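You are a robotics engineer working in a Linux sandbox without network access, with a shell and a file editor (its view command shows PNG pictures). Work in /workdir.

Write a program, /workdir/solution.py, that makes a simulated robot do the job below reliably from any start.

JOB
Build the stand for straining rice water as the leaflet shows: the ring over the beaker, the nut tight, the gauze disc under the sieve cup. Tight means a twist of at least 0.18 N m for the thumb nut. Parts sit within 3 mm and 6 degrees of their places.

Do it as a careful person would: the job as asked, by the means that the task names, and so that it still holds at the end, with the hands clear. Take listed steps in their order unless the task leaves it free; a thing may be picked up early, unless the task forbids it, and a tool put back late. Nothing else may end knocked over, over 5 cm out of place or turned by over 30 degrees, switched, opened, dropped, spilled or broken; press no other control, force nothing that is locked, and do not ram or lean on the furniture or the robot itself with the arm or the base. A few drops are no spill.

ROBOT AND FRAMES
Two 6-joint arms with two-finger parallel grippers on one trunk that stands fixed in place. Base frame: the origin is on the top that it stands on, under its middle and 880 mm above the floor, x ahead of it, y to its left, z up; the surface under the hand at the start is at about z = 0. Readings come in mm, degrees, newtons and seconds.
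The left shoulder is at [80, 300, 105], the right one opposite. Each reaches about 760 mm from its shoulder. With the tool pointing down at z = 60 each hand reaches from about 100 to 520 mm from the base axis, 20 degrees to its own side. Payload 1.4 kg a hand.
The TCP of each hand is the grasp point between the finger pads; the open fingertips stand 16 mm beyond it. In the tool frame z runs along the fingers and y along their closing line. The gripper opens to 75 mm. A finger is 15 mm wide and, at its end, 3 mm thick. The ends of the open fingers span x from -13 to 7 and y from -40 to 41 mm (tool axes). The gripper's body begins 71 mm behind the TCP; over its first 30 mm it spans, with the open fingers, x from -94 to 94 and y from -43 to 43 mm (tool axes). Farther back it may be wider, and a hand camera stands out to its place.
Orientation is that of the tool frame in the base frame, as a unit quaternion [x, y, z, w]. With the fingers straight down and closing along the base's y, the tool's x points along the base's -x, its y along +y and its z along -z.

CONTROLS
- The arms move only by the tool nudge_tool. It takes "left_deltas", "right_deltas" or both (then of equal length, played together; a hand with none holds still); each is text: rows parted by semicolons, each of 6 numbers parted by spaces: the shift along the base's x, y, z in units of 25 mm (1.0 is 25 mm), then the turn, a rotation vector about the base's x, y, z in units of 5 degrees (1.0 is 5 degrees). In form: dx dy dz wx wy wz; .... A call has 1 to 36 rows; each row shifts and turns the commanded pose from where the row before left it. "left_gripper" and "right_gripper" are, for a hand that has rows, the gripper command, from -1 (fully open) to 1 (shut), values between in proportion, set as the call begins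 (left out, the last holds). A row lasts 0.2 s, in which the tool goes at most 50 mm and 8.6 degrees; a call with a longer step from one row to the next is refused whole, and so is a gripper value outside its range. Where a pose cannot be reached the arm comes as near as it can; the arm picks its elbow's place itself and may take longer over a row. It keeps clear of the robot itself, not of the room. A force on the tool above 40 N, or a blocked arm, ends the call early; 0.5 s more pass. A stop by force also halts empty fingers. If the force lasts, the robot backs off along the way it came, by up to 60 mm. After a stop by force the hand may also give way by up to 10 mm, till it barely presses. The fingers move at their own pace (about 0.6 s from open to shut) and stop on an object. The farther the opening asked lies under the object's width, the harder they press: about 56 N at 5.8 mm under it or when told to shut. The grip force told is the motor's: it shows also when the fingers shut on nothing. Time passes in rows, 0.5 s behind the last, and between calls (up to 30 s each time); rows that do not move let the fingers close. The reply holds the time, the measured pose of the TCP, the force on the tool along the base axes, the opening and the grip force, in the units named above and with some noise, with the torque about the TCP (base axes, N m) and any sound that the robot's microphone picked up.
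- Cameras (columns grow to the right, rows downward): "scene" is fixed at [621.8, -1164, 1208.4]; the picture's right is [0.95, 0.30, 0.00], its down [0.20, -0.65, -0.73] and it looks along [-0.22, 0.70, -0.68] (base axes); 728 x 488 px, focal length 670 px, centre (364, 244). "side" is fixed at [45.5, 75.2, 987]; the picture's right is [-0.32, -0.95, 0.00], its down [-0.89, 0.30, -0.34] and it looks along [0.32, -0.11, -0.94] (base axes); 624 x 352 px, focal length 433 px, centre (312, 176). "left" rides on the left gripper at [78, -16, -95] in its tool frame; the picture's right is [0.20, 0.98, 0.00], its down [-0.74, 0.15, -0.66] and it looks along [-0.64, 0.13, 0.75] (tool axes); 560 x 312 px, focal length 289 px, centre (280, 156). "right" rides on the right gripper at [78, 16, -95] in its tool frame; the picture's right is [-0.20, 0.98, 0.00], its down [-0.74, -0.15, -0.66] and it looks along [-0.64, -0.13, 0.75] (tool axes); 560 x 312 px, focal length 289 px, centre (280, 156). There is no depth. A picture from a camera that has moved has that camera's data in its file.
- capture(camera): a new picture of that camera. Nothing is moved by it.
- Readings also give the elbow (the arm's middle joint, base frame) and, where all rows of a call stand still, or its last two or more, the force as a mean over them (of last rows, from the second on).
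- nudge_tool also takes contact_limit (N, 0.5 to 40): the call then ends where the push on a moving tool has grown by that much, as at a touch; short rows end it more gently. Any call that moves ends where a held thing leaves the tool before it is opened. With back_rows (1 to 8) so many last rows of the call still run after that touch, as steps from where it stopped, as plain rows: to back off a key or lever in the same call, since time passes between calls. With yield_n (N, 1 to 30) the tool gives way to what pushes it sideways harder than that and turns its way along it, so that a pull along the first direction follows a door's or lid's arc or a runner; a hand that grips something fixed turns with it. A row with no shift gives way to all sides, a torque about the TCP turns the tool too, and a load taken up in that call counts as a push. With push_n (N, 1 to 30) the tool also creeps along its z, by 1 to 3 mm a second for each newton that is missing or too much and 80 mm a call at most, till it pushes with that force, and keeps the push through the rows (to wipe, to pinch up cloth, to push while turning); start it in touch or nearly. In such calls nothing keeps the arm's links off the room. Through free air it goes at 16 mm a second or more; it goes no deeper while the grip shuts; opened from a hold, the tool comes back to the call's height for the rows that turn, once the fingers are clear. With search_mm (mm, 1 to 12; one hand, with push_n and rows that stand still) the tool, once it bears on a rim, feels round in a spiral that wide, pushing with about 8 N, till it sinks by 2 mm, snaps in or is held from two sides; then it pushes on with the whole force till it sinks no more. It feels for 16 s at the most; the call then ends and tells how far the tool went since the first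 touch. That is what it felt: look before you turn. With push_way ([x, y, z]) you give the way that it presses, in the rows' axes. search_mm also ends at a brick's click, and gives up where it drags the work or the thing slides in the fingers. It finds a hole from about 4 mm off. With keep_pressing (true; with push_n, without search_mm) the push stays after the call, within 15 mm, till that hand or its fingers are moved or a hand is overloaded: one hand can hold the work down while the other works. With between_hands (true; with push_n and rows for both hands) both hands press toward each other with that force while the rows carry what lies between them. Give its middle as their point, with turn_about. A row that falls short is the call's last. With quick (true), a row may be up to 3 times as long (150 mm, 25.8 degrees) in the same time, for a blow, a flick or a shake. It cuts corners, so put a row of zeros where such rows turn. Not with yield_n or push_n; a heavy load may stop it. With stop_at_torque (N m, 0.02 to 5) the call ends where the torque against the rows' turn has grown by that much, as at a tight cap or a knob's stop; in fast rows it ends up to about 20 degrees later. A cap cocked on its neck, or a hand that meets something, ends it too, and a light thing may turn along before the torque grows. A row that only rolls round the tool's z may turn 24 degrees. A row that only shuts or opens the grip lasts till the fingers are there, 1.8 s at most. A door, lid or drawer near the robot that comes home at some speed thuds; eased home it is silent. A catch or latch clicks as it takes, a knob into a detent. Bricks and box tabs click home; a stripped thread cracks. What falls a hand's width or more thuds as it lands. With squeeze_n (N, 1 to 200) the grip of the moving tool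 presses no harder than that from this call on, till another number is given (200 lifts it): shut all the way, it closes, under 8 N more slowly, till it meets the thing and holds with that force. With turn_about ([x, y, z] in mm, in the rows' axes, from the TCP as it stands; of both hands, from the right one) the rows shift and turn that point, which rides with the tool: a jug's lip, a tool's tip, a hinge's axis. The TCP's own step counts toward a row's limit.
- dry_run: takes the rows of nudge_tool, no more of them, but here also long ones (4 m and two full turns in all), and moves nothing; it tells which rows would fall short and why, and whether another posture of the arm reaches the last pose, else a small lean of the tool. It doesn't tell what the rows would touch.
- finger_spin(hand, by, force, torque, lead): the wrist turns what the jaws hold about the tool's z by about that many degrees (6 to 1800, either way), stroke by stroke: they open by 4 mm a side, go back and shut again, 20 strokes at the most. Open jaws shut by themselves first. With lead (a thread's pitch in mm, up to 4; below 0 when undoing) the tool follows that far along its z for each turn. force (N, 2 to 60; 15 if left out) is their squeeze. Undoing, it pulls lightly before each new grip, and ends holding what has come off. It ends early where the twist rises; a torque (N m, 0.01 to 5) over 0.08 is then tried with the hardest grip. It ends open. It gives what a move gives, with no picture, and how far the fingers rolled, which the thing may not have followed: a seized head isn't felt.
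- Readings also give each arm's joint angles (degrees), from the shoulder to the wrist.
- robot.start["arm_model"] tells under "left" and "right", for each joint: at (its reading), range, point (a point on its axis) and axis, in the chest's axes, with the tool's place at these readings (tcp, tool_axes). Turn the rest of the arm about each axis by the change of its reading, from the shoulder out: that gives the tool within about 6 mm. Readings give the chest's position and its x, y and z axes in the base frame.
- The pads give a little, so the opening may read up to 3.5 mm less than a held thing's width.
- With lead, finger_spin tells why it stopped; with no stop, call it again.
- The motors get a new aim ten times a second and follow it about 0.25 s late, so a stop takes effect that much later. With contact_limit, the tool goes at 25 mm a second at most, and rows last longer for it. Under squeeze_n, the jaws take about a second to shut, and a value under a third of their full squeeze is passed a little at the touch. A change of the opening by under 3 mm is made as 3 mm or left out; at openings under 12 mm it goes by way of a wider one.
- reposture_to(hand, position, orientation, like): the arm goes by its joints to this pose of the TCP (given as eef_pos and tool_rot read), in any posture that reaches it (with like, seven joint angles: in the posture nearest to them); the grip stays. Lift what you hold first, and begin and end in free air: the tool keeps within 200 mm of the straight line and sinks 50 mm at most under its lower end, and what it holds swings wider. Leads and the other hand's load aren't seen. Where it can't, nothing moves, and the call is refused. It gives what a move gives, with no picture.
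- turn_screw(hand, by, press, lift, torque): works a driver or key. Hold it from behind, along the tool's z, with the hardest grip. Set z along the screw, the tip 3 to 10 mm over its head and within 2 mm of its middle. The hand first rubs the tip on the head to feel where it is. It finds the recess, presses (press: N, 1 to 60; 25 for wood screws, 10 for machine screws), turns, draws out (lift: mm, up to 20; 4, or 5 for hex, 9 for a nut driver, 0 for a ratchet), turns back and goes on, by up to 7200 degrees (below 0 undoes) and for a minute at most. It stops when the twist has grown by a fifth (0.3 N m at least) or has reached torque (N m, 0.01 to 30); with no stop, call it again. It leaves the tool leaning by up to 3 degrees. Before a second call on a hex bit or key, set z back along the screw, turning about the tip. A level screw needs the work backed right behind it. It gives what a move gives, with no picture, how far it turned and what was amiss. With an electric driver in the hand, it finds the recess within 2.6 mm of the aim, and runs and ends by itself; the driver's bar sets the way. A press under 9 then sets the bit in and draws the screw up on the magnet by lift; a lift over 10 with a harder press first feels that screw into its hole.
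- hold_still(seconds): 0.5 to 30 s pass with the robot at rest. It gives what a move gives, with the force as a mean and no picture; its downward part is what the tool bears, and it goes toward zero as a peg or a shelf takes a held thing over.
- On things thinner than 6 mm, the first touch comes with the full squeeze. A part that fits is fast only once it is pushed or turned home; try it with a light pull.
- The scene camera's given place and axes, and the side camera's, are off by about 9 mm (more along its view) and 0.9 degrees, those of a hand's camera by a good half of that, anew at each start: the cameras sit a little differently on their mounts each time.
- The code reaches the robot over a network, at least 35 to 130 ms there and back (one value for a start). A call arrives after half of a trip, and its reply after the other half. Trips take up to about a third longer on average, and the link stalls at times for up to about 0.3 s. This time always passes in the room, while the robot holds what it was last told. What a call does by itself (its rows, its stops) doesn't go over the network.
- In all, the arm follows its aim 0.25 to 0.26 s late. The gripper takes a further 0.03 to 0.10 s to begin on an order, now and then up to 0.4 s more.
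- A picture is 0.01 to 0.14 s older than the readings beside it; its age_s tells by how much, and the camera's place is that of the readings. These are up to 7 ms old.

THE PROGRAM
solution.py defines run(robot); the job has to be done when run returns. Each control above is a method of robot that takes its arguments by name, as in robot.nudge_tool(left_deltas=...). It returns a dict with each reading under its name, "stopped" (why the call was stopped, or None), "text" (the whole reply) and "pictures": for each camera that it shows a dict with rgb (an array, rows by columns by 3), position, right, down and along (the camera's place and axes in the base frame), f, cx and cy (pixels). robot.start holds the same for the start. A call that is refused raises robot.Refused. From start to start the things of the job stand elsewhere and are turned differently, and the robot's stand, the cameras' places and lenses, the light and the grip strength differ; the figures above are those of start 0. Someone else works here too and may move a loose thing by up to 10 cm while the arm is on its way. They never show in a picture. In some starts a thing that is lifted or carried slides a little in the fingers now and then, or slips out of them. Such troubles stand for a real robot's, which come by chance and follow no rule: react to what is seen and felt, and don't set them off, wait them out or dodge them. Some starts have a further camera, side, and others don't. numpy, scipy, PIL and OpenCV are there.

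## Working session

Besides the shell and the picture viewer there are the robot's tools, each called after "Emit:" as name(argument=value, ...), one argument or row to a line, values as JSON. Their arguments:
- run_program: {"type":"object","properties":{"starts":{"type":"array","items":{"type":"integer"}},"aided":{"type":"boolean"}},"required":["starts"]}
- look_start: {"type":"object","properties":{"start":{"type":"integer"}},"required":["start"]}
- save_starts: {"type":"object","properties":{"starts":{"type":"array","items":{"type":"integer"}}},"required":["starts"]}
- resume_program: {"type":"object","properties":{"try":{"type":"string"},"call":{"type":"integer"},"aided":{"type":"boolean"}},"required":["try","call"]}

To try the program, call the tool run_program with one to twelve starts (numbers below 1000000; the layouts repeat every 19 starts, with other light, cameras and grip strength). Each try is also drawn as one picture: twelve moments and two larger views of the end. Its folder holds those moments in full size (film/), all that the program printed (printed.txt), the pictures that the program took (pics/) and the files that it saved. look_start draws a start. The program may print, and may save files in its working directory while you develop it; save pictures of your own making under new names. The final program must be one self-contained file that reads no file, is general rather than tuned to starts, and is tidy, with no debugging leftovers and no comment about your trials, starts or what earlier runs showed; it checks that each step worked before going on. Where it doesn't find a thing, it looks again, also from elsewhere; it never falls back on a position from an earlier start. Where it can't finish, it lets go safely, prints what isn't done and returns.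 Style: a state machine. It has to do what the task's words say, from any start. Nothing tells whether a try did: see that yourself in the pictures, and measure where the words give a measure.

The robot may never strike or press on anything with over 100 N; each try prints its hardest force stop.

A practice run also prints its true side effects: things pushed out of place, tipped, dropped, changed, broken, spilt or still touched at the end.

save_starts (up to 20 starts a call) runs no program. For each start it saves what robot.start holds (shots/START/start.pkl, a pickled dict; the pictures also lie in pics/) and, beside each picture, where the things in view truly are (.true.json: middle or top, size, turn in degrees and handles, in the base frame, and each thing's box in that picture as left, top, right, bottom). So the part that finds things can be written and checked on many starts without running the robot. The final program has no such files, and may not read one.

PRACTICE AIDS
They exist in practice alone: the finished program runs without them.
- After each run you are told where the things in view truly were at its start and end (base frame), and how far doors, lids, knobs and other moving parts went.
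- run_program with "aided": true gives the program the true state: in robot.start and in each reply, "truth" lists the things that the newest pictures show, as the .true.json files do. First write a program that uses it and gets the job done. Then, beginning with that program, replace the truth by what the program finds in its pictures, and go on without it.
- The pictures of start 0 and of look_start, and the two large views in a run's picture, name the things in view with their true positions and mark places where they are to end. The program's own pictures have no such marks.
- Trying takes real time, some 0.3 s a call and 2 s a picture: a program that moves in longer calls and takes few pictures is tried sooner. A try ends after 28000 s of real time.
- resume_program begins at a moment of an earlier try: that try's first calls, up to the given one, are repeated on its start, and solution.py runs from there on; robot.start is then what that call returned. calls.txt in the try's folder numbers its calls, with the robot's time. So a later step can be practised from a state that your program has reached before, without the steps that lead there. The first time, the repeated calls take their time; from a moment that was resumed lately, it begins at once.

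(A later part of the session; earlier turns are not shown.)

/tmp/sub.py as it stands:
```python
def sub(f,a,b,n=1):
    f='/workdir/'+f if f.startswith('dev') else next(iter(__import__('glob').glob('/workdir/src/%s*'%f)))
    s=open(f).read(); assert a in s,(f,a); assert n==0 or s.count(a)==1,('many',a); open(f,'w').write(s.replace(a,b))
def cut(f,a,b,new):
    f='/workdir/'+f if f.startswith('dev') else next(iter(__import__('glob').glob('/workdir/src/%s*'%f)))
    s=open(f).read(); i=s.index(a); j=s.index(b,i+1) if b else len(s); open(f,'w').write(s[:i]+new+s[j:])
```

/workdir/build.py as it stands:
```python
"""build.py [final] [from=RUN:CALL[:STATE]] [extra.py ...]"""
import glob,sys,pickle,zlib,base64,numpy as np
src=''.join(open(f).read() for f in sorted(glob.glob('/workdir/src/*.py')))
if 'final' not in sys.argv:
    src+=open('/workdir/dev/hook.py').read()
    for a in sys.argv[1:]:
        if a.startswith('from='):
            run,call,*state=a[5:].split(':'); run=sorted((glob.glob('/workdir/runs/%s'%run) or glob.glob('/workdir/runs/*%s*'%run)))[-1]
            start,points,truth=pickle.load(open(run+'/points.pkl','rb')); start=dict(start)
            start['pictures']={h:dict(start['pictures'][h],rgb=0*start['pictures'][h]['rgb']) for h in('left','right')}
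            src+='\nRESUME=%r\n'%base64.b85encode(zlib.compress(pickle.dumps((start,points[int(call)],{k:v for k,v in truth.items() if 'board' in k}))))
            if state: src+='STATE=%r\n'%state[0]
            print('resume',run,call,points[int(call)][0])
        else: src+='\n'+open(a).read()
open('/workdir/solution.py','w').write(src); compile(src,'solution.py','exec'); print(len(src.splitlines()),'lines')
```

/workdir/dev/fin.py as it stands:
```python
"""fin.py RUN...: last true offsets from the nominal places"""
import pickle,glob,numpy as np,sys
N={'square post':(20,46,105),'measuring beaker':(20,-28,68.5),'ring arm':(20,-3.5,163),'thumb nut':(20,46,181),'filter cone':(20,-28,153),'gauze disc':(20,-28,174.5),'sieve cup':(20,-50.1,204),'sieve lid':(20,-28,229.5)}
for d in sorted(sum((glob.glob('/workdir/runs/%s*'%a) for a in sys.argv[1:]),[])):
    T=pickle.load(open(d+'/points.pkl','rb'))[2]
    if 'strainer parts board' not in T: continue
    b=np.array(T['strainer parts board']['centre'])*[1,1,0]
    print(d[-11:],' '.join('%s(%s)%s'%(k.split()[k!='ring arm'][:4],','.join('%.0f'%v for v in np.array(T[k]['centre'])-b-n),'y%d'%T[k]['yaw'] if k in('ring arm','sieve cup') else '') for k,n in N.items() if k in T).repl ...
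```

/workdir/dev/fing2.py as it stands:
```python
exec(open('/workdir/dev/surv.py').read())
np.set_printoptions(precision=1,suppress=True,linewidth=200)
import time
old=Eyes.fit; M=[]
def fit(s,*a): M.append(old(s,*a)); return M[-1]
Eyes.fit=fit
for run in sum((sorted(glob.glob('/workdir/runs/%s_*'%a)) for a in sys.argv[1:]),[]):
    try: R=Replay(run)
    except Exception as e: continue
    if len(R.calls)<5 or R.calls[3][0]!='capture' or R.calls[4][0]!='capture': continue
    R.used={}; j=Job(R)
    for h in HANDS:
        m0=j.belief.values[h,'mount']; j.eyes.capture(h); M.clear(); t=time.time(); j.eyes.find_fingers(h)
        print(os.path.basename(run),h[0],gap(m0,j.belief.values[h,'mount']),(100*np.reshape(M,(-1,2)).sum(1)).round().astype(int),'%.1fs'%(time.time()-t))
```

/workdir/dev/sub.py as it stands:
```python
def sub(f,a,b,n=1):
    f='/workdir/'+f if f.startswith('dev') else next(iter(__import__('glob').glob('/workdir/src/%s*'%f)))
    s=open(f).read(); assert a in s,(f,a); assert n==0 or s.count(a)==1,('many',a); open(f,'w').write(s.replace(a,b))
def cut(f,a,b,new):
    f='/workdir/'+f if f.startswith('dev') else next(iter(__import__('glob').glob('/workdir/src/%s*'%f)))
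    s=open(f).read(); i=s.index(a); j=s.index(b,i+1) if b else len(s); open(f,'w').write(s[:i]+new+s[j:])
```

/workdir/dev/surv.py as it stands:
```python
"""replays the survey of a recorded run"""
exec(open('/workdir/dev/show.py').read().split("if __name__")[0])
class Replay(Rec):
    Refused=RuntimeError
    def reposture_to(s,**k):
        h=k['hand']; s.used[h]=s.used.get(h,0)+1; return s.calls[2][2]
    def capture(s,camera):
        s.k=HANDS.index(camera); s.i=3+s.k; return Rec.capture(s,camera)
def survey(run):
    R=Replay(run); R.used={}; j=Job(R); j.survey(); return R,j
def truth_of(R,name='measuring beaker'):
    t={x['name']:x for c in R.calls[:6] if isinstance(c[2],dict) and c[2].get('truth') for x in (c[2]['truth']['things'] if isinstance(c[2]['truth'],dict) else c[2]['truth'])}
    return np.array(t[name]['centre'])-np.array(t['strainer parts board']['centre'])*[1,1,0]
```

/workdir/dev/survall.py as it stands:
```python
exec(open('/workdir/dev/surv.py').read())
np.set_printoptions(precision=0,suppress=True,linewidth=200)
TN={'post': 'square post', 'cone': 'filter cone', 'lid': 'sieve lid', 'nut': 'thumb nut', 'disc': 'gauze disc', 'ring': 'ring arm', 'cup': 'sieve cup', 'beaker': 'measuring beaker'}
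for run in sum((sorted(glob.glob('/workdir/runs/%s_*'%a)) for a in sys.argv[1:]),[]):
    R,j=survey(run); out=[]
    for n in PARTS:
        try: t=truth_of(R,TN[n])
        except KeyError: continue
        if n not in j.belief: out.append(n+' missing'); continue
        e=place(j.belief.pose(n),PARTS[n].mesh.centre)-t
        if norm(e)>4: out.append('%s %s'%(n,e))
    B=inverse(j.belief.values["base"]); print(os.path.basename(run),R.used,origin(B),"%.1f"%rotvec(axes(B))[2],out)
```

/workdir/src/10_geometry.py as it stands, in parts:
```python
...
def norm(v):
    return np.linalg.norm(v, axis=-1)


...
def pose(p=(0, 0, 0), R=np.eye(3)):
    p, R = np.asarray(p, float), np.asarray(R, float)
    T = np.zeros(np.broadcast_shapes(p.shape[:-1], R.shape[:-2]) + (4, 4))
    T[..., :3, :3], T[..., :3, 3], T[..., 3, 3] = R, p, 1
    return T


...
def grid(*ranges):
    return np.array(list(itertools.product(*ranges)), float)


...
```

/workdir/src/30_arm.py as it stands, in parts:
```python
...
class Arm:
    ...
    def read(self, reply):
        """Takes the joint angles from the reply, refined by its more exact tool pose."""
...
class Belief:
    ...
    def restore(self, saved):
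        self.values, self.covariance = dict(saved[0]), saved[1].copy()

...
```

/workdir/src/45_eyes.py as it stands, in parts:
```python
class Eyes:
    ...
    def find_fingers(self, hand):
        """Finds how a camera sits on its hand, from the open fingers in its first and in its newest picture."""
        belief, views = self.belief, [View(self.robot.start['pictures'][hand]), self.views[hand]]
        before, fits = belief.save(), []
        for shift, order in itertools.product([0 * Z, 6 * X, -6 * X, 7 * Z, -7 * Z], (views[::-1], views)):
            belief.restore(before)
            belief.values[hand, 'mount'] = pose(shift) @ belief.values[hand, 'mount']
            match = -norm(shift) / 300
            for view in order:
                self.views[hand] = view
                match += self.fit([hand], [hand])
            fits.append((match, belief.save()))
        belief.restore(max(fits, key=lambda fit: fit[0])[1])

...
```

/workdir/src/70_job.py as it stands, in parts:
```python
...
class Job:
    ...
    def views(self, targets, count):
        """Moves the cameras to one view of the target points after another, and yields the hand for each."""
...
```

```bash
cd /workdir; export OMP_NUM_THREADS=1 OPENBLAS_NUM_THREADS=1; cat > /tmp/e.py <<'E'
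exec(open('/workdir/dev/sub.py').read())
sub('45','''        for shift, order in itertools.product([0 * Z, 6 * X, -6 * X, 7 * Z, -7 * Z], (views[::-1], views)):
            belief.restore(before)
            belief.values[hand, 'mount'] = pose(shift) @ belief.values[hand, 'mount']
            match = -norm(shift) / 300
''','''        for shift, order in itertools.product(grid((-8, 0, 8), (-4, 0, 4), (-10, 0, 10)), (views[::-1], views)):
            belief.restore(before)
            belief.values[hand, 'mount'] = pose(shift) @ belief.values[hand, 'mount']
            match = -norm(shift) / 300
''')
E
python3 /tmp/e.py; python3 build.py; sed -i 's/(100\*np.reshape(M,(-1,2)).sum(1)).round().astype(int)/np.sort(np.reshape(M,(-1,2)).sum(1))[[-1,-5,-15,-27]]*100/' dev/fing2.py; python3 dev/fing2.py 025 024 | head -24; python3 dev/survall.py 025 024; ./L 025_start30 425 470 200 | grep -v -E "trim|line|jaws"
```

```text
2270 lines
025_start19 l [ 5.3 -1.5 -0.8  0.2  0.2 -0.1] [89.1 88.8 88.5 87.8] 3.4s
025_start19 r [-3.4 -7.3 -0.9 -0.3  0.1  0.3] [85.9 85.3 84.4 83.4] 3.3s
025_start23 l [-1.2 -2.2 -6.9 -0.1 -0.5  0.2] [65.7 65.1 64.6 61.1] 3.2s
025_start23 r [-5.8 -2.3  9.2 -0.2  0.2 -0. ] [92.7 92.4 88.4 87.1] 3.1s
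025_start24 l [10.7 -4.7 -4.6  0.3  0.5  0.2] [79.1 78.2 77.7 50.4] 3.4s
025_start24 r [-6.3 -5.4  7.3 -0.8 -0.2  0.1] [89.  88.1 86.5 47.2] 3.5s
025_start27 l [ 3.8 -3.8 -3.7  0.2 -0.   0.4] [74.7 74.1 73.6 73. ] 3.6s
025_start27 r [ 2.   0.8 -7.  -0.5  0.1  0.1] [89.  88.5 86.7 86. ] 3.5s
025_start29 l [ 3.1 -1.  -2.2  0.3  0.3 -0.1] [73.9 73.3 72.6 72. ] 3.5s
025_start29 r [-2.7  3.1  8.1 -0.3  0.1 -0.4] [92.1 91.5 91.  90.2] 3.7s
025_start30 l [-2.7  0.8  6.4  0.2  0.2 -0.3] [98.5 98.  96.7 95.9] 3.3s
025_start30 r [ 2.5 -0.9 10.  -0.5  0.6  0. ] [85.2 84.8 83.5 36.5] 3.3s
024_start11 l [ 8.5 -0.6 -2.3  0.2 -0.2  0.2] [104.8 104.6 103.9 101.8] 3.3s
024_start11 r [  2.8  -3.3 -10.   -0.2   0.1  -0.2] [86.  85.7 85.4 80.8] 3.5s
024_start3 l [-4.  -6.1 -4.9  0.6 -0.3 -0. ] [53.6 52.1 49.7 26.3] 3.2s
024_start3 r [ 5.5  5.2 -6.2  0.1 -0.   0. ] [76.8 76.3 74.9 46.6] 3.4s
024_start4 l [ 1.  -1.   1.6  0.4 -0.2 -0.2] [83.5 83.  81.9 80. ] 3.5s
024_start4 r [ 2.   0.5 -2.6 -0.4  0.2  0.5] [93.5 93.2 92.7 92.3] 3.5s
024_start5 l [-4.4  3.5 -0.1  0.4 -0.3  0.1] [99.2 98.5 97.8 97.2] 3.7s
024_start5 r [-0.2  1.6 -9.6 -0.1  0.1  0.1] [88.7 88.  87.  81.2] 3.4s
024_start7 l [ 8.5  1.6 -9.5  0.1  0.1 -0. ] [88.9 88.1 87.4 57.5] 3.6s
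024_start7 r [-0.6  2.2 -4.5 -0.5 -0.   0.3] [72.5 72.3 72.1 71.7] 3.3s
024_start9 l [-5.6  0.8  2.7  0.3  0.6  0.5] [72.1 71.7 71.1 69.8] 3.2s
024_start9 r [ 3.2  3.2  0.1 -0.1  0.3  0.2] [79.  78.6 78.1 77.1] 3.7s
025_start19 {'left': 1, 'right': 1} [393.  -5.   0.] -0.3 []
025_start23 {'left': 1, 'right': 1} [383.   0.  -0.] 0.8 ['beaker missing']
025_start24 {'left': 1, 'right': 1} [394.  47.   0.] -0.2 ['beaker missing']
025_start27 {'left': 1, 'right': 1} [382.  -6.   0.] 1.3 []
025_start29 {'left': 1, 'right': 1} [329.  -4.  -0.] 0.3 ['beaker missing']
025_start30 {'left': 1, 'right': 1} [388. 100.  -0.] 1.6 ['beaker missing', 'cone missing']
024_start11 {'left': 1, 'right': 3} [388.  99.  -0.] 1.4 []
024_start3 {'left': 1, 'right': 1} [385.  -4.  -0.] 0.4 []
024_start4 {'left': 1, 'right': 1} [383.   0.  -0.] 0.9 ['beaker missing']
024_start5 {'left': 1, 'right': 1} [394.  46.   0.] -0.3 ['beaker missing']
024_start7 {'left': 1, 'right': 1} [332. -55.   0.] -0.7 []
024_start9 {'left': 1, 'right': 1} [334.  -5.  -0.] 0.1 ['beaker missing']
425 look rl ring True at [22.8 45.3 152.6 1.3 0.2 -0.4] TRUE [21 -5 162] t2 y-90.0 err [1.5 0.6 -0.5] t1 | fix=0.44 fix=0.55 ring=0.47(1.6)
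425 DONE ring [0.2 0.3 1.6 0.5] TRUE [21 -5 162] t2 y-90.0 err [1.5 0.6 -0.5] t1
425 == advance ['ring'] t=704.0
425 route l 3 to [-173 279 198] [-30 -32 110 78 90 0]
427 route r 2 to [-190 -485 193] [-30 -32 110 78 90 0]
429 == choose ['ring'] t=718.0
429 == recover ['nut'] t=718.0
429 == seek ['nut'] t=718.0
429 route r 2 to [-150 -227 160] [48 1 94 81 88 -28]
432 look r None None | fix=0.41
432 search nut False | nut=0.06(0.2) nut=0.06(0.2) nut=0.09(0.3) nut=0.06(0.2) nut=0.04(0.1) nut=0.07(0.2)
432 route r 3 to [-190 -485 195] [-30 -32 110 78 90 0]
434 route r 2 to [28 -194 141] [31 30 61 76 83 -29]
437 look r None None | fix=0.45
437 search nut True [106.9 -10.1 11.9 0 0 0.2] TRUE [108 -9 20] t0 y21.0 err [-1.1 -1.2 -0.1] t0 | nut=0.37(1.2) nut=0.37(1.2) nut=0.30(1.0) nut=0.34(1.1) nut=0.31(1.0) nut=0.46(1.5)
437 == choose ['nut'] t=740.9
437 plan left pitch 25 bearing -60 > -30 
437 == approach ['nut'] t=740.9
437 route r 2 to [-193 -486 195] [-30 -32 110 78 90 0]
439 route l 3 to [91 17 150] [20 30 60 70 75 -35]
442 look l nut True at [108.5 -9.3 11.7 0 0 -0.4] TRUE [108 -9 20] t0 y21.0 err [0.5 -0.3 -0.3] t0 | fix=0.56 nut=0.72(2.4)
442 == recover ['nut'] t=758.8
442 == choose ['nut'] t=758.8
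442 plan left pitch 25 bearing -60 > -30 
442 == approach ['nut'] t=758.8
442 route l 3 to [102 3 72] [21 32 75 53 75 -35]
445 look l nut True at [108.2 -9 12 -0.2 -0.4 0] TRUE [108 -9 20] t0 y21.0 err [0.1 0.1 0] t0 | fix=0.42 nut=0.60(2.0)
445 search nut True [107.7 -8.3 12.8 -0.4 -0.9 0.6] TRUE [108 -9 20] t0 y21.0 err [-0.5 0.7 0.8] t1 | nut=0.29(1.0) nut=0.31(1.0) nut=0.32(1.1) nut=0.30(1.0) nut=0.32(1.1) nut=0.38(1.3)
445 == grasp ['nut'] t=780.0
458 look l nut True at [107.6 -8.5 12.4 0 -0.4 2.4] TRUE [108 -9 20] t0 y21.0 err [-0.4 0.5 0.4] t0 | fix=0.41 nut=0.51(1.7)
463 == lift ['nut'] t=802.6
465 look l nut True misfit [84.9 -52.7 -136.8 -0.3 -0.4 -27.8] slip [-0.4 -0.1 -0.6 0.5 -0.3 0] TRUE [108 -9 43] t1 y20.0 err [-1.2 1.1 1.3] t0 | fix=0.39 fix=0.39 nut=0.51(1.7)
465 == carry ['nut'] t=804.5
465 plan left pitch 25 bearing -57 > -30 
465 == recover ['nut'] t=804.5
466 look l nut True misfit [86.2 -54 -131.9 -0.2 -1 -27.7] slip [0.1 0.1 -0.1 -0.2 0.1 -0.1] TRUE [109 -10 48] t1 y20.0 err [-1 0.9 1.3] t1 | fix=0.10 fix=0.39 nut=0.48(1.6)
466 == lift ['nut'] t=804.5
468 look l nut True misfit [83.6 -52.8 -111.7 0 -0.4 -27.6] slip [0.1 0.1 -0.2 -0.3 0 -0.1] TRUE [107 -9 68] t1 y20.0 err [-1.4 1 1.5] t1 | fix=0.39 fix=0.40 nut=0.44(1.5)
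468 == carry ['nut'] t=826.2
468 plan left pitch 25 bearing -57 > -30 
468 route l 3 to [18 47 225] [22 14 66 77 88 -5]
470 route r 2 to [-95 -115 283] [50 10 58 78 83 -10]
```

```bash
cd /workdir; ./L 025_start23 505 712 190 | grep -E "look|centre|trim|DONE|dip" | awk '{print}' | sed -n 1,200p | cut -c1-170 | grep -B3 -A4 -E "centre" ; python3 dev/fin.py 025
```

```text
514 dip/press ((9.667531732564186), 3) [-0.3 0.5 3.1 1.3 0.6 -0.5]
517 dip/press (3,) [-0.3 -1 0 -0.5 -0.2 0.4]
519 look rl cone True misfit [0 -0.6 0.2 -0.5 -0.2 0.3] slip [-0.2 0 0.2 -0.3 -0.1 -0.5] TRUE [19 -30 152] t1 y-102.0 err [0.7 0.7 0.3] t0 | fix=0.43 fix=0.48 cone=0.55(1
519 == centre ['cone'] t=943.4
522 trim False 3 [-0.3 -0.6 -0.4 0.2 -0.1 0.4]
528 look rl cone True at [20.2 -27.8 106.2 0.4 0.1 -15.1] TRUE [20 -29 152] t1 y-102.0 err [0.2 0.8 0.2] t0 | fix=0.44 fix=0.53 cone=0.56(1.7)
528 DONE cone [0.5 0 0.1 0] TRUE [20 -29 152] t1 y-102.0 err [0.2 0.8 0.2] t0
536 look r disc True at [-3.2 155.1 12.3 0.2 -0.2 -1] TRUE [-3 155 21] t0 y-90.0 err [-0.2 0.1 0.3] t0 | fix=0.63 disc=0.67(2.2)
--
565 dip/press ((9.013759047697704), 1.5) [0.1 -0.2 29.5 -1.3 1.3 0.1]
570 dip/press (1.5,) [-0.7 1.2 1.5 0.4 -0.3 0]
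572 look lr disc None misfit [0.7 1 1.8 -0.1 -0.1 -0.1] slip [0.5 -0.1 -0.6 -0.4 0.2 0] TRUE [18 -30 175] t2 y-90.0 err [1.5 0.7 0.2] t1 | fix=0.47 fix=0.47
572 == centre ['disc'] t=1028.1
574 trim True 2 [0 -0.4 -0.3 0.1 0 -0.5]
580 look lr disc True at [19.1 -29.4 165.5 1 0.1 -0.6] TRUE [18 -29 174] t1 y-90.0 err [1.2 -0.5 0.5] t1 | fix=0.48 fix=0.50 disc=0.61(2.0)
580 DONE disc [0.6 0.8 0.2 0] TRUE [18 -29 174] t1 y-90.0 err [1.2 -0.5 0.5] t1
587 look r cup True at [8.5 -152 11.8 -0.1 0 0.3] TRUE [30 -152 29] t0 y0.0 err [0.6 0.2 -0.2] t0 | fix=0.44 cup=0.62(1.9)
--
642 dip/press ((8.426854102179647), 4) [0.1 0.9 7.7 -1.1 1.2 0.2]
645 dip/press (4,) [0.9 -1.3 -0.8 -0.1 -0.1 -0.2]
646 look r cup True misfit [0.6 -0.6 -0.3 -0.2 -0.1 -0.2] slip [0.2 0.2 0.1 -0.3 0.1 -0.2] TRUE [17 -53 203] t1 y-90.0 err [1 -0.1 -0.6] t1 | fix=0.47 cup=0.65(2.0)
646 == centre ['cup'] t=1188.3
649 trim False 3 [-0.9 -0.8 -0.1 0.2 0 0.1]
653 look r cup True at [18.4 -30.3 185.5 0.6 0.4 -90.1] TRUE [18 -52 203] t1 y-90.0 err [0.3 -0.6 -0.7] t1 | fix=0.57 cup=0.59(1.8)
653 DONE cup [1.1 0.6 0.2 0.1] TRUE [18 -52 203] t1 y-90.0 err [0.3 -0.6 -0.7] t1
658 look l lid None at [-116.2 -146.1 12.2 -0.3 -0.3 -0.4] TRUE [-116 -146 28] t0 y-54.0 err [-0.3 -0.1 -0.3] t0 | fix=0.52
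--
684 dip/press ((8.109817730612946), 4) [0.5 -1.1 0.6 1.5 0.5 -0.2]
686 dip/press (4,) [-0.1 -0.9 0.1 1.5 0.5 -0.3]
688 look rl lid True misfit [0.2 -0.4 0.6 0.5 0.3 -0.2] slip [0.3 0 0.2 0.1 -0.7 -0.5] TRUE [19 -31 229] t1 y-39.0 err [0.3 -0.5 -0.1] t1 | fix=0.52 fix=0.55 lid=0.53(1.6
688 == centre ['lid'] t=1254.0
691 trim False 3 [-0.3 -1.2 -0.3 0.3 -0.2 0.1]
697 look rl lid True at [18.4 -31.4 213.3 0.7 -0.4 14.7] TRUE [17 -32 229] t1 y-38.0 err [1.3 0.4 -0.2] t1 | fix=0.57 fix=0.59 lid=0.66(2.0)
697 DONE lid [0.9 0.5 0.3 0] TRUE [17 -32 229] t1 y-38.0 err [1.3 0.4 -0.2] t1
704 look r None None | fix=0.44
025_start19 post(1,-1,0) beak(-1,0,0) ring(0,-2,-1)y-91 nut(1,-1,0) cone(-1,-1,-1) disc(0,-2,0) cup(-1,-1,-1)y-90 lid(-1,0,0)
025_start23 post(0,-1,0) beak(0,1,0) ring(0,-2,-1)y-91 nut(0,-2,0) cone(-1,-2,-1) disc(-1,-1,0) cup(-2,-3,-1)y-90 lid(-3,-4,0)
025_start24 post(1,0,0) beak(0,0,0) ring(0,-2,-1)y-91 nut(1,-1,0) cone(0,0,-1) disc(0,-1,0) cup(0,-1,-1)y-90 lid(0,-1,0)
025_start27 post(0,-1,0) beak(-1,0,0) ring(0,-2,-1)y-90 nut(1,-2,0) cone(-1,-1,-1) disc(0,-1,0) cup(0,-1,-1)y-90 lid(1,-2,0)
025_start29 post(0,-1,0) beak(-1,0,0) ring(0,-2,-1)y-91 nut(1,-2,0) cone(1,-2,-1) disc(1,-2,0) cup(1,-2,-1)y-90 lid(2,-2,0)
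025_start30 post(2,-1,0) beak(2,0,0) ring(1,-2,-1)y-91 nut(2,-2,0) cone(0,-1,-1) disc(1,0,0) cup(0,-1,-1)y-90 lid(0,-1,0)
```

Emit:
run_program(
  starts=[31,32,33,34,36,37],
  aided=true,
)

```text
start 31: the program ran to its end; ended at 1226 s after 671 calls; force stops 0; side effects: none; picture: runs/026_start31/film.png
truly, at the start (base frame, mm): square post middle [503.0, 85.0, 91.0], turned -90.0 degrees; measuring beaker middle [263.0, 182.0, 55.0], turned -99.0 degrees; ring arm middle [285.0, 45.0, 30.0], turned -90.0 degrees; filter cone middle [490.0, 200.0, 60.0], turned -90.0 degrees; gauze disc middle [393.0, 175.0, 21.0], turned -100.0 degrees; sieve cup middle [415.0, -107.0, 29.0], turned 0.0 degrees; sieve lid middle [268.0, -100.0, 28.0], turned -69.0 degrees; thumb nut middle [533.0, -75.0, 20.0], turned 124.0 degrees; saucepan middle [353.0, -271.0, 42.0], turned -175.0 degrees; kitchen scale middle [290.0, 365.0, 9.0], turned -88.0 degrees; kitchen scale tare button middle [206.0, 307.0, 19.0], slid to -0.0 (shut 0.0, open 2.0); steel bowl middle [325.0, -515.0, 26.0], turned -90.0 degrees; stand foot middle [405.0, 45.0, 40.0], turned -90.0 degrees; strainer parts board middle [385.0, 45.0, 35.0], turned -90.0 degrees; funnel middle [615.0, -500.0, 41.0], turned -50.0 degrees; plastic jar middle [455.0, 538.0, 309.0], turned -90.0 degrees
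truly, at the end (base frame, mm): square post middle [406.0, 91.0, 105.0], turned -90.0 degrees; measuring beaker middle [405.0, 17.0, 69.0], turned -103.0 degrees; ring arm middle [405.0, 40.0, 162.0], turned -91.0 degrees; filter cone middle [404.0, 16.0, 152.0], turned -90.0 degrees; gauze disc middle [403.0, 16.0, 174.0], turned -100.0 degrees; sieve cup middle [404.0, -6.0, 203.0], turned -90.0 degrees; sieve lid middle [405.0, 16.0, 229.0], turned -66.0 degrees; thumb nut middle [406.0, 90.0, 181.0], turned 101.0 degrees; kitchen scale tare button middle [206.0, 307.0, 19.0], slid to -0.0 (shut 0.0, open 2.0); kitchen scale middle [290.0, 365.0, 9.0], turned -88.0 degrees; steel bowl middle [325.0, -515.0, 26.0], turned -90.0 degrees; saucepan middle [353.0, -271.0, 42.0], turned -175.0 degrees; plastic jar middle [455.0, 538.0, 309.0], turned -90.0 degrees; top drawer unit drawer middle [152.0, -475.0, -125.0], slid to 0.0 (shut 0.0, open 475.0); jar lid middle [455.0, 538.0, 372.0], turned -90.0 degrees; strainer middle [303.0, -672.0, 20.0], turned -170.0 degrees
truly, parts that move: kitchen scale tare button slides from 0 (shut) to 2 (open) mm: -0 at the start, -0 to -0 on the way, -0 at the end; top drawer unit drawer slides from 0 (shut) to 475 (open) mm: 0 at the start, 0 to 0 on the way, 0 at the end
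The stand is built.
calls 672 pictures 133 cpu 156

start 32: the program ran to its end; ended at 1131 s after 639 calls; force stops 0; side effects: none; picture: runs/026_start32/film.png
truly, at the start (base frame, mm): square post middle [453.0, -15.0, 91.0], turned -90.0 degrees; measuring beaker middle [247.0, 85.0, 55.0], turned 77.0 degrees; ring arm middle [235.0, -55.0, 30.0], turned -90.0 degrees; filter cone middle [440.0, 100.0, 60.0], turned -90.0 degrees; gauze disc middle [332.0, 100.0, 21.0], turned -90.0 degrees; sieve cup middle [365.0, -207.0, 29.0], turned 0.0 degrees; sieve lid middle [177.0, -207.0, 26.0], turned -109.0 degrees; thumb nut middle [463.0, -126.0, 20.0], turned -126.0 degrees; saucepan middle [303.0, -371.0, 42.0], turned -175.0 degrees; kitchen scale middle [240.0, 265.0, 9.0], turned -88.0 degrees; kitchen scale tare button middle [156.0, 207.0, 19.0], slid to -0.0 (shut 0.0, open 2.0); stand foot middle [355.0, -55.0, 40.0], turned -90.0 degrees; strainer parts board middle [335.0, -55.0, 35.0], turned -90.0 degrees; plastic jar middle [405.0, 438.0, 309.0], turned -90.0 degrees; jar lid middle [405.0, 438.0, 372.0], turned -90.0 degrees; strainer leaflet middle [628.0, -29.0, 133.0], turned -89.0 degrees
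truly, at the end (base frame, mm): square post middle [355.0, -10.0, 105.0], turned -90.0 degrees; measuring beaker middle [354.0, -83.0, 69.0], turned 76.0 degrees; ring arm middle [354.0, -60.0, 162.0], turned -91.0 degrees; filter cone middle [353.0, -84.0, 152.0], turned -93.0 degrees; gauze disc middle [354.0, -85.0, 174.0], turned -92.0 degrees; sieve cup middle [353.0, -107.0, 203.0], turned -90.0 degrees; sieve lid middle [354.0, -85.0, 229.0], turned -50.0 degrees; thumb nut middle [355.0, -11.0, 181.0], turned -160.0 degrees; kitchen scale middle [240.0, 265.0, 9.0], turned -88.0 degrees; kitchen scale tare button middle [156.0, 207.0, 19.0], slid to -0.0 (shut 0.0, open 2.0); saucepan middle [303.0, -371.0, 42.0], turned -175.0 degrees; plastic jar middle [405.0, 438.0, 309.0], turned -90.0 degrees; steel bowl middle [275.0, -615.0, 26.0], turned -90.0 degrees; jar lid middle [405.0, 438.0, 372.0], turned -90.0 degrees; stand foot middle [355.0, -55.0, 40.0], turned -90.0 degrees; strainer parts board middle [335.0, -55.0, 35.0], turned -90.0 degrees
truly, parts that move: kitchen scale tare button slides from 0 (shut) to 2 (open) mm: -0 at the start, -0 to -0 on the way, -0 at the end; top drawer unit drawer slides from 0 (shut) to 475 (open) mm: 0 at the start, 0 to 0 on the way, 0 at the end
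The stand is built.
calls 640 pictures 126 cpu 142

start 33: the program ran to its end; ended at 1156 s after 611 calls; force stops 0; side effects: none; picture: runs/026_start33/film.png
truly, at the start (base frame, mm): square post middle [453.0, 85.0, 91.0], turned -90.0 degrees; measuring beaker middle [249.0, 200.0, 55.0], turned 18.0 degrees; ring arm middle [235.0, 45.0, 30.0], turned -90.0 degrees; filter cone middle [440.0, 200.0, 60.0], turned -90.0 degrees; gauze disc middle [332.0, 200.0, 21.0], turned -90.0 degrees; sieve cup middle [365.0, -107.0, 29.0], turned 0.0 degrees; sieve lid middle [238.0, -79.0, 28.0], turned 97.0 degrees; thumb nut middle [476.0, -26.0, 20.0], turned 5.0 degrees; saucepan middle [303.0, -271.0, 42.0], turned -175.0 degrees; kitchen scale middle [240.0, 365.0, 9.0], turned -88.0 degrees; stand foot middle [355.0, 45.0, 40.0], turned -90.0 degrees; kitchen scale tare button middle [156.0, 307.0, 19.0], slid to -0.0 (shut 0.0, open 2.0); steel bowl middle [275.0, -515.0, 26.0], turned -90.0 degrees; strainer parts board middle [335.0, 45.0, 35.0], turned -90.0 degrees; funnel middle [565.0, -500.0, 41.0], turned -50.0 degrees; strainer leaflet middle [617.0, 95.0, 133.0], turned -89.0 degrees
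truly, at the end (base frame, mm): square post middle [355.0, 91.0, 105.0], turned -90.0 degrees; measuring beaker middle [354.0, 18.0, 69.0], turned 19.0 degrees; ring arm middle [355.0, 40.0, 162.0], turned -91.0 degrees; filter cone middle [354.0, 16.0, 152.0], turned -105.0 degrees; gauze disc middle [355.0, 17.0, 174.0], turned -103.0 degrees; sieve cup middle [357.0, -6.0, 203.0], turned -84.0 degrees; sieve lid middle [355.0, 16.0, 229.0], turned 99.0 degrees; thumb nut middle [355.0, 90.0, 181.0], turned 10.0 degrees; kitchen scale middle [240.0, 365.0, 9.0], turned -88.0 degrees; kitchen scale tare button middle [156.0, 307.0, 19.0], slid to -0.0 (shut 0.0, open 2.0); steel bowl middle [275.0, -515.0, 26.0], turned -90.0 degrees; saucepan middle [303.0, -271.0, 42.0], turned -175.0 degrees; plastic jar middle [405.0, 538.0, 309.0], turned -90.0 degrees; jar lid middle [405.0, 538.0, 372.0], turned -90.0 degrees; strainer middle [253.0, -672.0, 20.0], turned -170.0 degrees; top drawer unit drawer middle [102.0, -475.0, -125.0], slid to 0.0 (shut 0.0, open 475.0)
truly, parts that move: kitchen scale tare button slides from 0 (shut) to 2 (open) mm: -0 at the start, -0 to -0 on the way, -0 at the end; top drawer unit drawer slides from 0 (shut) to 475 (open) mm: 0 at the start, 0 to 0 on the way, 0 at the end
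disc: no free way for the right arm
cup: slid in the fingers
The stand is built.
calls 612 pictures 132 cpu 167

start 34: the program ran to its end; ended at 1566 s after 878 calls; force stops 0; side effects: none; picture: runs/026_start34/film.png
truly, at the start (base frame, mm): square post middle [503.0, 85.0, 91.0], turned -90.0 degrees; measuring beaker middle [164.0, 197.0, 27.0], turned -101.0 degrees; ring arm middle [285.0, 45.0, 30.0], turned -90.0 degrees; filter cone middle [490.0, 200.0, 60.0], turned -90.0 degrees; gauze disc middle [374.0, 202.0, 21.0], turned -123.0 degrees; sieve cup middle [415.0, -107.0, 29.0], turned 0.0 degrees; sieve lid middle [285.0, -107.0, 28.0], turned -90.0 degrees; thumb nut middle [501.0, 39.0, 20.0], turned 63.0 degrees; saucepan middle [353.0, -271.0, 42.0], turned -175.0 degrees; kitchen scale middle [290.0, 365.0, 9.0], turned -88.0 degrees; kitchen scale tare button middle [206.0, 307.0, 19.0], slid to -0.0 (shut 0.0, open 2.0); steel bowl middle [325.0, -515.0, 26.0], turned -90.0 degrees; stand foot middle [405.0, 45.0, 40.0], turned -90.0 degrees; strainer parts board middle [385.0, 45.0, 35.0], turned -90.0 degrees; plastic jar middle [455.0, 538.0, 309.0], turned -90.0 degrees; steel tumbler middle [485.0, -585.0, 48.0], turned -90.0 degrees
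truly, at the end (base frame, mm): square post middle [405.0, 91.0, 105.0], turned -90.0 degrees; measuring beaker middle [404.0, 17.0, 69.0], turned 114.0 degrees; ring arm middle [404.0, 40.0, 162.0], turned -91.0 degrees; filter cone middle [403.0, 16.0, 152.0], turned -89.0 degrees; gauze disc middle [403.0, 17.0, 174.0], turned -124.0 degrees; sieve cup middle [404.0, -6.0, 203.0], turned -90.0 degrees; sieve lid middle [405.0, 16.0, 229.0], turned -90.0 degrees; thumb nut middle [405.0, 90.0, 181.0], turned 48.0 degrees; kitchen scale tare button middle [206.0, 307.0, 19.0], slid to -0.0 (shut 0.0, open 2.0); kitchen scale middle [290.0, 365.0, 9.0], turned -88.0 degrees; steel bowl middle [325.0, -515.0, 26.0], turned -90.0 degrees; saucepan middle [353.0, -271.0, 42.0], turned -175.0 degrees; plastic jar middle [455.0, 538.0, 309.0], turned -90.0 degrees; top drawer unit drawer middle [152.0, -475.0, -125.0], slid to 0.0 (shut 0.0, open 475.0); strainer middle [303.0, -672.0, 20.0], turned -170.0 degrees; steel tumbler middle [485.0, -585.0, 48.0], turned -90.0 degrees
truly, parts that move: kitchen scale tare button slides from 0 (shut) to 2 (open) mm: -0 at the start, -0 to -0 on the way, -0 at the end; top drawer unit drawer slides from 0 (shut) to 475 (open) mm: 0 at the start, 0 to 0 on the way, 0 at the end
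nut: no free way for the right arm
nut: no free way for the right arm
nut: no free way for the right arm
cup: no free way for the right arm
The stand is built.
calls 879 pictures 164 cpu 266

start 36: the program ran to its end; ended at 1278 s after 701 calls; force stops 0; side effects: none; picture: runs/026_start36/film.png
truly, at the start (base frame, mm): square post middle [503.0, 35.0, 91.0], turned -90.0 degrees; measuring beaker middle [280.0, 150.0, 55.0], turned -90.0 degrees; ring arm middle [285.0, -5.0, 30.0], turned -90.0 degrees; filter cone middle [490.0, 150.0, 60.0], turned -90.0 degrees; gauze disc middle [382.0, 150.0, 21.0], turned -90.0 degrees; sieve cup middle [415.0, -157.0, 29.0], turned 0.0 degrees; sieve lid middle [247.0, -136.0, 28.0], turned 103.0 degrees; thumb nut middle [519.0, -86.0, 20.0], turned 48.0 degrees; saucepan middle [353.0, -321.0, 42.0], turned -175.0 degrees; kitchen scale middle [290.0, 315.0, 9.0], turned -88.0 degrees; kitchen scale tare button middle [206.0, 257.0, 19.0], slid to -0.0 (shut 0.0, open 2.0); plastic jar middle [455.0, 488.0, 309.0], turned -90.0 degrees; steel bowl middle [325.0, -565.0, 26.0], turned -90.0 degrees; stand foot middle [405.0, -5.0, 40.0], turned -90.0 degrees; strainer parts board middle [385.0, -5.0, 35.0], turned -90.0 degrees; jar lid middle [455.0, 488.0, 372.0], turned -90.0 degrees
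truly, at the end (base frame, mm): square post middle [405.0, 40.0, 105.0], turned -90.0 degrees; measuring beaker middle [405.0, -34.0, 69.0], turned -87.0 degrees; ring arm middle [405.0, -10.0, 162.0], turned -91.0 degrees; filter cone middle [404.0, -34.0, 152.0], turned -102.0 degrees; gauze disc middle [404.0, -34.0, 174.0], turned -92.0 degrees; sieve cup middle [404.0, -57.0, 203.0], turned -89.0 degrees; sieve lid middle [404.0, -35.0, 229.0], turned 104.0 degrees; thumb nut middle [405.0, 39.0, 181.0], turned 34.0 degrees; kitchen scale tare button middle [206.0, 257.0, 19.0], slid to -0.0 (shut 0.0, open 2.0); kitchen scale middle [290.0, 315.0, 9.0], turned -88.0 degrees; saucepan middle [353.0, -321.0, 42.0], turned -175.0 degrees; steel bowl middle [325.0, -565.0, 26.0], turned -90.0 degrees; plastic jar middle [455.0, 488.0, 309.0], turned -90.0 degrees; jar lid middle [455.0, 488.0, 372.0], turned -90.0 degrees; stand foot middle [405.0, -5.0, 40.0], turned -90.0 degrees; strainer parts board middle [385.0, -5.0, 35.0], turned -90.0 degrees
truly, parts that move: kitchen scale tare button slides from 0 (shut) to 2 (open) mm: -0 at the start, -0 to -0 on the way, -0 at the end
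cup: missed
The stand is built.
calls 702 pictures 132 cpu 171

start 37: the program ran to its end; ended at 533 s after 267 calls; force stops 0; side effects: none; picture: runs/026_start37/film.png
truly, at the start (base frame, mm): square post middle [503.0, -15.0, 91.0], turned -90.0 degrees; measuring beaker middle [252.0, 114.0, 55.0], turned -30.0 degrees; ring arm middle [285.0, -55.0, 30.0], turned -90.0 degrees; filter cone middle [490.0, 100.0, 60.0], turned -90.0 degrees; gauze disc middle [368.0, 113.0, 21.0], turned -155.0 degrees; sieve cup middle [415.0, -207.0, 29.0], turned 0.0 degrees; sieve lid middle [276.0, -214.0, 28.0], turned -178.0 degrees; thumb nut middle [546.0, -66.0, 14.0], turned 106.0 degrees; saucepan middle [353.0, -371.0, 42.0], turned -175.0 degrees; kitchen scale middle [290.0, 265.0, 9.0], turned -88.0 degrees; kitchen scale tare button middle [206.0, 207.0, 19.0], slid to -0.0 (shut 0.0, open 2.0); plastic jar middle [455.0, 438.0, 309.0], turned -90.0 degrees; stand foot middle [405.0, -55.0, 40.0], turned -90.0 degrees; strainer parts board middle [385.0, -55.0, 35.0], turned -90.0 degrees; jar lid middle [455.0, 438.0, 372.0], turned -90.0 degrees; steel bowl middle [325.0, -615.0, 26.0], turned -90.0 degrees
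truly, at the end (base frame, mm): square post middle [405.0, -9.0, 105.0], turned -90.0 degrees; measuring beaker middle [267.0, 102.0, 39.0], turned -87.0 degrees; ring arm middle [284.0, -53.0, 30.0], turned -89.0 degrees; filter cone middle [490.0, 100.0, 60.0], turned -90.0 degrees; gauze disc middle [368.0, 113.0, 21.0], turned -155.0 degrees; sieve cup middle [415.0, -207.0, 29.0], turned 0.0 degrees; sieve lid middle [276.0, -214.0, 28.0], turned -178.0 degrees; thumb nut middle [305.0, 54.0, 26.0], turned 135.0 degrees; kitchen scale tare button middle [206.0, 207.0, 19.0], slid to -0.0 (shut 0.0, open 2.0); kitchen scale middle [290.0, 265.0, 9.0], turned -88.0 degrees; saucepan middle [353.0, -371.0, 42.0], turned -175.0 degrees; plastic jar middle [455.0, 438.0, 309.0], turned -90.0 degrees; steel bowl middle [325.0, -615.0, 26.0], turned -90.0 degrees; jar lid middle [455.0, 438.0, 372.0], turned -90.0 degrees; stand foot middle [405.0, -55.0, 40.0], turned -90.0 degrees; strainer parts board middle [385.0, -55.0, 35.0], turned -90.0 degrees
truly, parts that move: kitchen scale tare button slides from 0 (shut) to 2 (open) mm: -0 at the start, -0 to -0 on the way, -0 at the end
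beaker: stopped in row 29 (right hand): the held thing left the tool; the commanded pose is now the measured one
beaker: not seen in the hand
beaker: not seen in the hand
beaker: not seen in the hand
beaker: not seen in the hand
beaker: not seen in the hand
beaker: not seen in the hand
beaker: not seen in the hand
beaker: not seen in the hand
beaker: not seen in the hand
Not done: beaker, ring, nut, cone, disc, cup, lid
calls 268 pictures 70 cpu 131
```

```bash
cd /workdir; ./S 026 | cut -c1-400; python3 dev/fin.py 026; ./L 026_start37 100 200 210 | grep -v -E "trim|line|route" | head -90
```

```text
# 026_start31 The stand is built. | calls 672 pictures 133 cpu 156
   51 post[0.2 0.1 0.1 0.6]; 97 beaker[0.8 0.4 0.2 0]; 145 ring[0.1 0 1.3 0.7]; 169 SET_DOWN; 408 nut[0.1 0.7 0.1 0]; 460 cone[0.2 0.1 0.4 0]; 517 disc[1.2 0.6 0.4 0]; 540 SET_DOWN; 607 cup[0.9 0.1 0.4 0.3]; 657 lid[0.8 0.7 0.3 0]
# 026_start32 The stand is built. | calls 640 pictures 126 cpu 142
   4 SEEK; 72 post[0.8 0.3 0.2 1.5]; 124 beaker[0.6 0.4 0.1 0]; 173 ring[0.2 0.2 1.1 1.1]; 405 nut[0.4 0.3 0.2 0]; 457 cone[1.1 0.2 0.6 0]; 512 disc[0.7 0.1 1.3 0]; 535 SET_DOWN; 587 cup[1.3 0.8 0.2 0.4]; 627 lid[0.6 0.6 0.2 0]
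# 026_start33 disc: no free way for the right arm | cup: slid in the fingers | The stand is built. | calls 612 pictures 132 cpu 167
   4 SEEK; 70 post[0.2 0.1 0.1 0.1]; 114 beaker[0.8 0.3 0.1 0]; 163 ring[0.1 0.1 1.3 0.3]; 390 nut[0.2 0.7 0.5 0]; 437 cone[0.8 0.3 0.3 0]; 461 RECOVER; 491 disc[0.8 0.2 1.4 0]; 518 RECOVER; 549 cup[1.3 0.2 0.1 0.7]; 597 lid[1 0.3 0.8 0]
# 026_start34 nut: no free way for the right arm | nut: no free way for the right arm | nut: no free way for the right arm | cup: no free way for the right arm | The stand is built. | calls 879 pictures 164 cpu 266
   4 SEEK; 51 post[0.1 0 0.1 0]; 70 SET_DOWN; 133 beaker[1.3 0.4 0.3 0]; 182 ring[0.1 0.1 1.2 0.2]; 208 RECOVER; 211 RECOVER; 214 RECOVER; 220 SET_DOWN; 578 nut[0.2 0.6 0.5 0]; 633 cone[0.2 0.2 0.4 0]; 644 SEEK; 675 SET_DOWN; 728 disc[1 0.5 0.7 0]; 747 RECOVER; 753 SET_DOWN; 818 cup[0.8 0 0.2 0]; 864 lid[1.3 0.5 0.2 0]
# 026_start36 cup: missed | The stand is built. | calls 702 pictures 132 cpu 171
   48 post[0.3 0 0.1 0.1]; 93 beaker[1 0.3 0.2 0]; 144 ring[0.5 0.2 1.3 0.3]; 164 SET_DOWN; 443 nut[0.3 0.5 0.2 0]; 494 cone[1.2 0.1 0.3 0]; 540 disc[0.6 0.1 1 0]; 566 RECOVER; 570 SEEK; 595 SET_DOWN; 642 cup[1.2 0.5 0.3 0.1]; 687 lid[0.2 0.5 0.4 0]
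# 026_start37 beaker: stopped in row 29 (right hand): the held thing left the tool; the commanded pose is now the measured o | beaker: not seen in the hand | beaker: not seen in the hand | beaker: not seen in the hand | beaker: not seen in the hand | beaker: not seen in the hand | beaker: not seen in the hand | beaker: not seen in the hand | beaker: not seen in the hand | beaker: not seen in the h
   48 post[0.1 0.1 0.2 0.8]; 71 SET_DOWN; 99 STOPPED stopped in row 29 (right hand): the held thing left the tool; the commanded pose is now the measured one; 100 RECOVER; 104 SEEK; 157 RECOVER; 168 RECOVER; 178 RECOVER; 189 RECOVER; 199 RECOVER; 210 RECOVER; 220 RECOVER; 231 RECOVER; 241 RECOVER; 249 SET_DOWN
026_start31 post(1,0,0) beak(0,0,0) ring(0,-2,-1)y-91 nut(1,-1,0) cone(-1,-1,-1) disc(-2,-1,0) cup(-1,-1,-1)y-90 lid(0,-1,0)
026_start32 post(0,-1,0) beak(-1,0,0) ring(-1,-2,-1)y-91 nut(0,-2,0) cone(-2,-1,-1) disc(-1,-2,0) cup(-2,-2,-1)y-90 lid(-1,-2,0)
026_start33 post(0,0,0) beak(-1,1,0) ring(0,-2,-1)y-91 nut(0,-1,0) cone(-1,-1,-1) disc(0,0,0) cup(2,-1,-1)y-84 lid(0,-1,0)
026_start34 post(0,0,0) beak(-1,0,0) ring(-1,-2,-1)y-91 nut(0,-1,0) cone(-2,-1,-1) disc(-2,0,0) cup(-1,-1,-1)y-90 lid(0,-1,0)
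026_start36 post(0,-1,0) beak(0,-1,0) ring(0,-2,-1)y-91 nut(0,-2,0) cone(-1,-1,-1) disc(-1,-1,0) cup(-1,-2,-1)y-89 lid(-1,-2,0)
026_start37 post(0,0,0) beak(-138,185,-30) ring(-121,6,-133)y-89 nut(-100,63,-155) cone(85,183,-93) disc(-37,196,-154) cup(10,-102,-175)y0 lid(-129,-131,-202)
100 == recover ['beaker'] t=197.0
101 jaws r (75,) 75.0
104 jaws r (75,) 75.0
104 == seek ['beaker'] t=201.9
107 look r None None | fix=0.54
107 search beaker False | beak=0.12(0.0) beak=0.09(0.1) beak=0.06(0.0) beak=0.11(0.1) beak=0.08(0.0) beak=0.09(0.0)
112 look l None None | fix=0.53
112 search beaker False | beak=0.10(0.0) beak=0.10(0.0) beak=0.09(0.0) beak=0.10(0.0) beak=0.07(0.0) beak=0.10(0.0)
117 search nut False [-86 103.4 26.3 -35.3 86 35] TRUE [-80 109 26] t90 y135.0 err [-0.3 0 0.2] t91 | fix=0.49
117 look r None None | 
117 search beaker False | beak=0.12(0.0) beak=0.11(0.1) beak=0.27(0.4) beak=0.24(0.3) beak=0.21(0.0) beak=0.23(0.5)
122 look l None None | fix=0.48
122 search beaker False | beak=0.08(0.0) beak=0.10(0.1) beak=0.19(0.2) beak=0.19(0.2) beak=0.18(0.0) beak=0.17(0.1)
127 look r None None | fix=0.57
127 search beaker False | beak=0.06(0.0)
132 look l None None | fix=0.49
132 search beaker True [-18.1 32.1 37.7 118.7 12.6 -122.8] TRUE [-66 19 52] t66 y-39.0 err [6.4 4.2 -12.9] t88 | beak=0.11(0.0) beak=0.09(0.0) beak=0.25(1.0) beak=0.24(0.9) beak=0.20(0.8) beak=0.21(0.0)
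132 == choose ['beaker'] t=282.6
132 plan right pitch 45 bearing 12 > -75 
132 == approach ['beaker'] t=282.6
137 look r beaker None at [-18.2 32.2 37.7 118.7 12.6 -122.8] TRUE [-66 19 52] t66 y-39.0 err [6.3 4.3 -12.8] t88 | fix=0.53
140 look r beaker None at [-18.2 32.6 37.8 118.7 12.6 -122.9] TRUE [-66 19 52] t66 y-39.0 err [6.3 4.7 -12.8] t88 | fix=0.42
140 search beaker False [-18.2 32.6 37.8 118.7 12.6 -122.9] TRUE [-66 19 52] t66 y-39.0 err [6.3 4.7 -12.8] t88 | beak=0.15(0.0)
140 == grasp ['beaker'] t=303.1
142 jaws r (75,) 75.0
144 look r beaker None at [-18.2 32.7 37.9 118.6 12.6 -122.9] TRUE [-66 19 52] t66 y-39.0 err [6.2 4.7 -12.6] t88 | fix=0.40
148 jaws r (0, 15) 53.1
148 == lift ['beaker'] t=313.4
150 look r beaker None misfit [-41.7 56.8 33.5 -49.9 -80.4 69.1] slip [1 1.3 -0.3 0 0 0.3] TRUE [-69 17 75] t65 y-36.0 err [5.8 2.8 -13.4] t87 | fix=0.42
150 == carry ['beaker'] t=315.6
150 plan right pitch 45 bearing 12 > -75 
155 == align ['beaker'] t=339.2
157 look lr beaker False misfit [4.5 -1.4 29.6 -0.6 -0.7 -0.1] slip [0 0 0 0 0 0] TRUE [26 -42 106] t22 y-103.0 err [-2 13 -7.9] t1 | fix=0.49 fix=0.44 beak=0.11(0.0) beak=0.12(0.0) beak=0.14(0.1)
157 == recover ['beaker'] t=339.2
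158 look r beaker None misfit [4.6 -1.4 29.7 -0.6 -0.7 -0.1] slip [0 0 0 0 0 0] TRUE [26 -42 106] t22 y-103.0 err [-1.9 13.1 -7.8] t1 | fix=0.44
158 == lift ['beaker'] t=339.2
160 look r beaker None misfit [3.6 -1.8 30 -0.6 -0.4 -0.1] slip [0 0 0 0 0 0] TRUE [25 -42 106] t22 y-103.0 err [-1.7 12.6 -7.5] t1 | fix=0.44
160 == carry ['beaker'] t=341.6
160 plan right pitch 45 bearing -75 > -75 
166 == align ['beaker'] t=358.9
168 look lr beaker False misfit [-1.6 -1.4 31.8 -0.2 0.1 0] slip [0 0 0 0 0 0] TRUE [20 -42 108] t22 y-103.0 err [-1.6 12.8 -7.7] t0 | fix=0.51 fix=0.46 beak=0.09(0.0) beak=0.09(0.0) beak=0.12(0.0)
168 == recover ['beaker'] t=358.9
169 look r beaker None misfit [-1.7 -1.3 31.8 -0.2 0.1 0] slip [0 0 0 0 0 0] TRUE [20 -42 108] t22 y-103.0 err [-1.6 12.8 -7.7] t0 | fix=0.46
169 == lift ['beaker'] t=358.9
171 look r beaker None misfit [-1.8 -1 31.7 -0.3 0 0.1] slip [0 0 0 0 0 0] TRUE [20 -42 108] t22 y-103.0 err [-1.8 13.2 -7.8] t0 | fix=0.44
171 == carry ['beaker'] t=361.3
171 plan right pitch 45 bearing -75 > -75 
176 == align ['beaker'] t=375.0
178 look lr beaker False misfit [-0.7 -0.4 29 -0.3 0.5 0] slip [0 0 0 0 0 0] TRUE [22 -41 105] t22 y-104.0 err [-2.3 12.9 -7.5] t1 | fix=0.49 fix=0.46 beak=0.10(0.0) beak=0.16(0.5) beak=0.13(0.3)
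178 == recover ['beaker'] t=375.0
179 look r beaker None misfit [-0.7 -0.3 29 -0.3 0.5 0] slip [0 0 0 0 0 0] TRUE [22 -41 105] t22 y-104.0 err [-2.3 12.9 -7.5] t1 | fix=0.45
179 == lift ['beaker'] t=375.0
181 look r beaker None misfit [-0.5 -0.2 31.6 -0.3 0.7 0] slip [0 0 0 0 0 0] TRUE [22 -41 108] t22 y-104.0 err [-2 13 -7.9] t1 | fix=0.45
181 == carry ['beaker'] t=377.3
181 plan right pitch 45 bearing -75 > -75 
187 == align ['beaker'] t=391.6
189 look lr beaker False misfit [-1.3 -1 30.2 -0.1 -0.2 -0.2] slip [0 0 0 0 0 0] TRUE [20 -42 106] t22 y-103.0 err [-1.5 13 -7.3] t0 | fix=0.47 fix=0.46 beak=0.10(0.0) beak=0.11(0.2) beak=0.12(0.0)
189 == recover ['beaker'] t=391.6
190 look r beaker None misfit [-1.3 -1 30.2 -0.1 -0.2 -0.2] slip [0 0 0 0 0 0] TRUE [20 -42 106] t22 y-103.0 err [-1.5 13 -7.3] t0 | fix=0.46
190 == lift ['beaker'] t=391.6
192 look r beaker None misfit [-2.4 -1.4 30.5 -0.1 0.1 -0.2] slip [0 0 0 0 0 0] TRUE [20 -42 106] t22 y-104.0 err [-2.3 12.7 -7] t0 | fix=0.46
192 == carry ['beaker'] t=393.9
192 plan right pitch 45 bearing -75 > -75 
197 == align ['beaker'] t=408.0
199 look lr beaker False misfit [-0.8 -0.2 30.3 -0.2 0.5 0] slip [0 0 0 0 0 0] TRUE [22 -41 106] t22 y-104.0 err [-2.4 13 -7.2] t1 | fix=0.53 fix=0.45 beak=0.11(0.0) beak=0.11(0.0) beak=0.12(0.0)
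199 == recover ['beaker'] t=408.0
200 look r beaker None misfit [-0.7 -0.1 30.3 -0.2 0.5 0] slip [0 0 0 0 0 0] TRUE [22 -41 106] t22 y-104.0 err [-2.4 13 -7.2] t1 | fix=0.45
200 == lift ['beaker'] t=408.0
```

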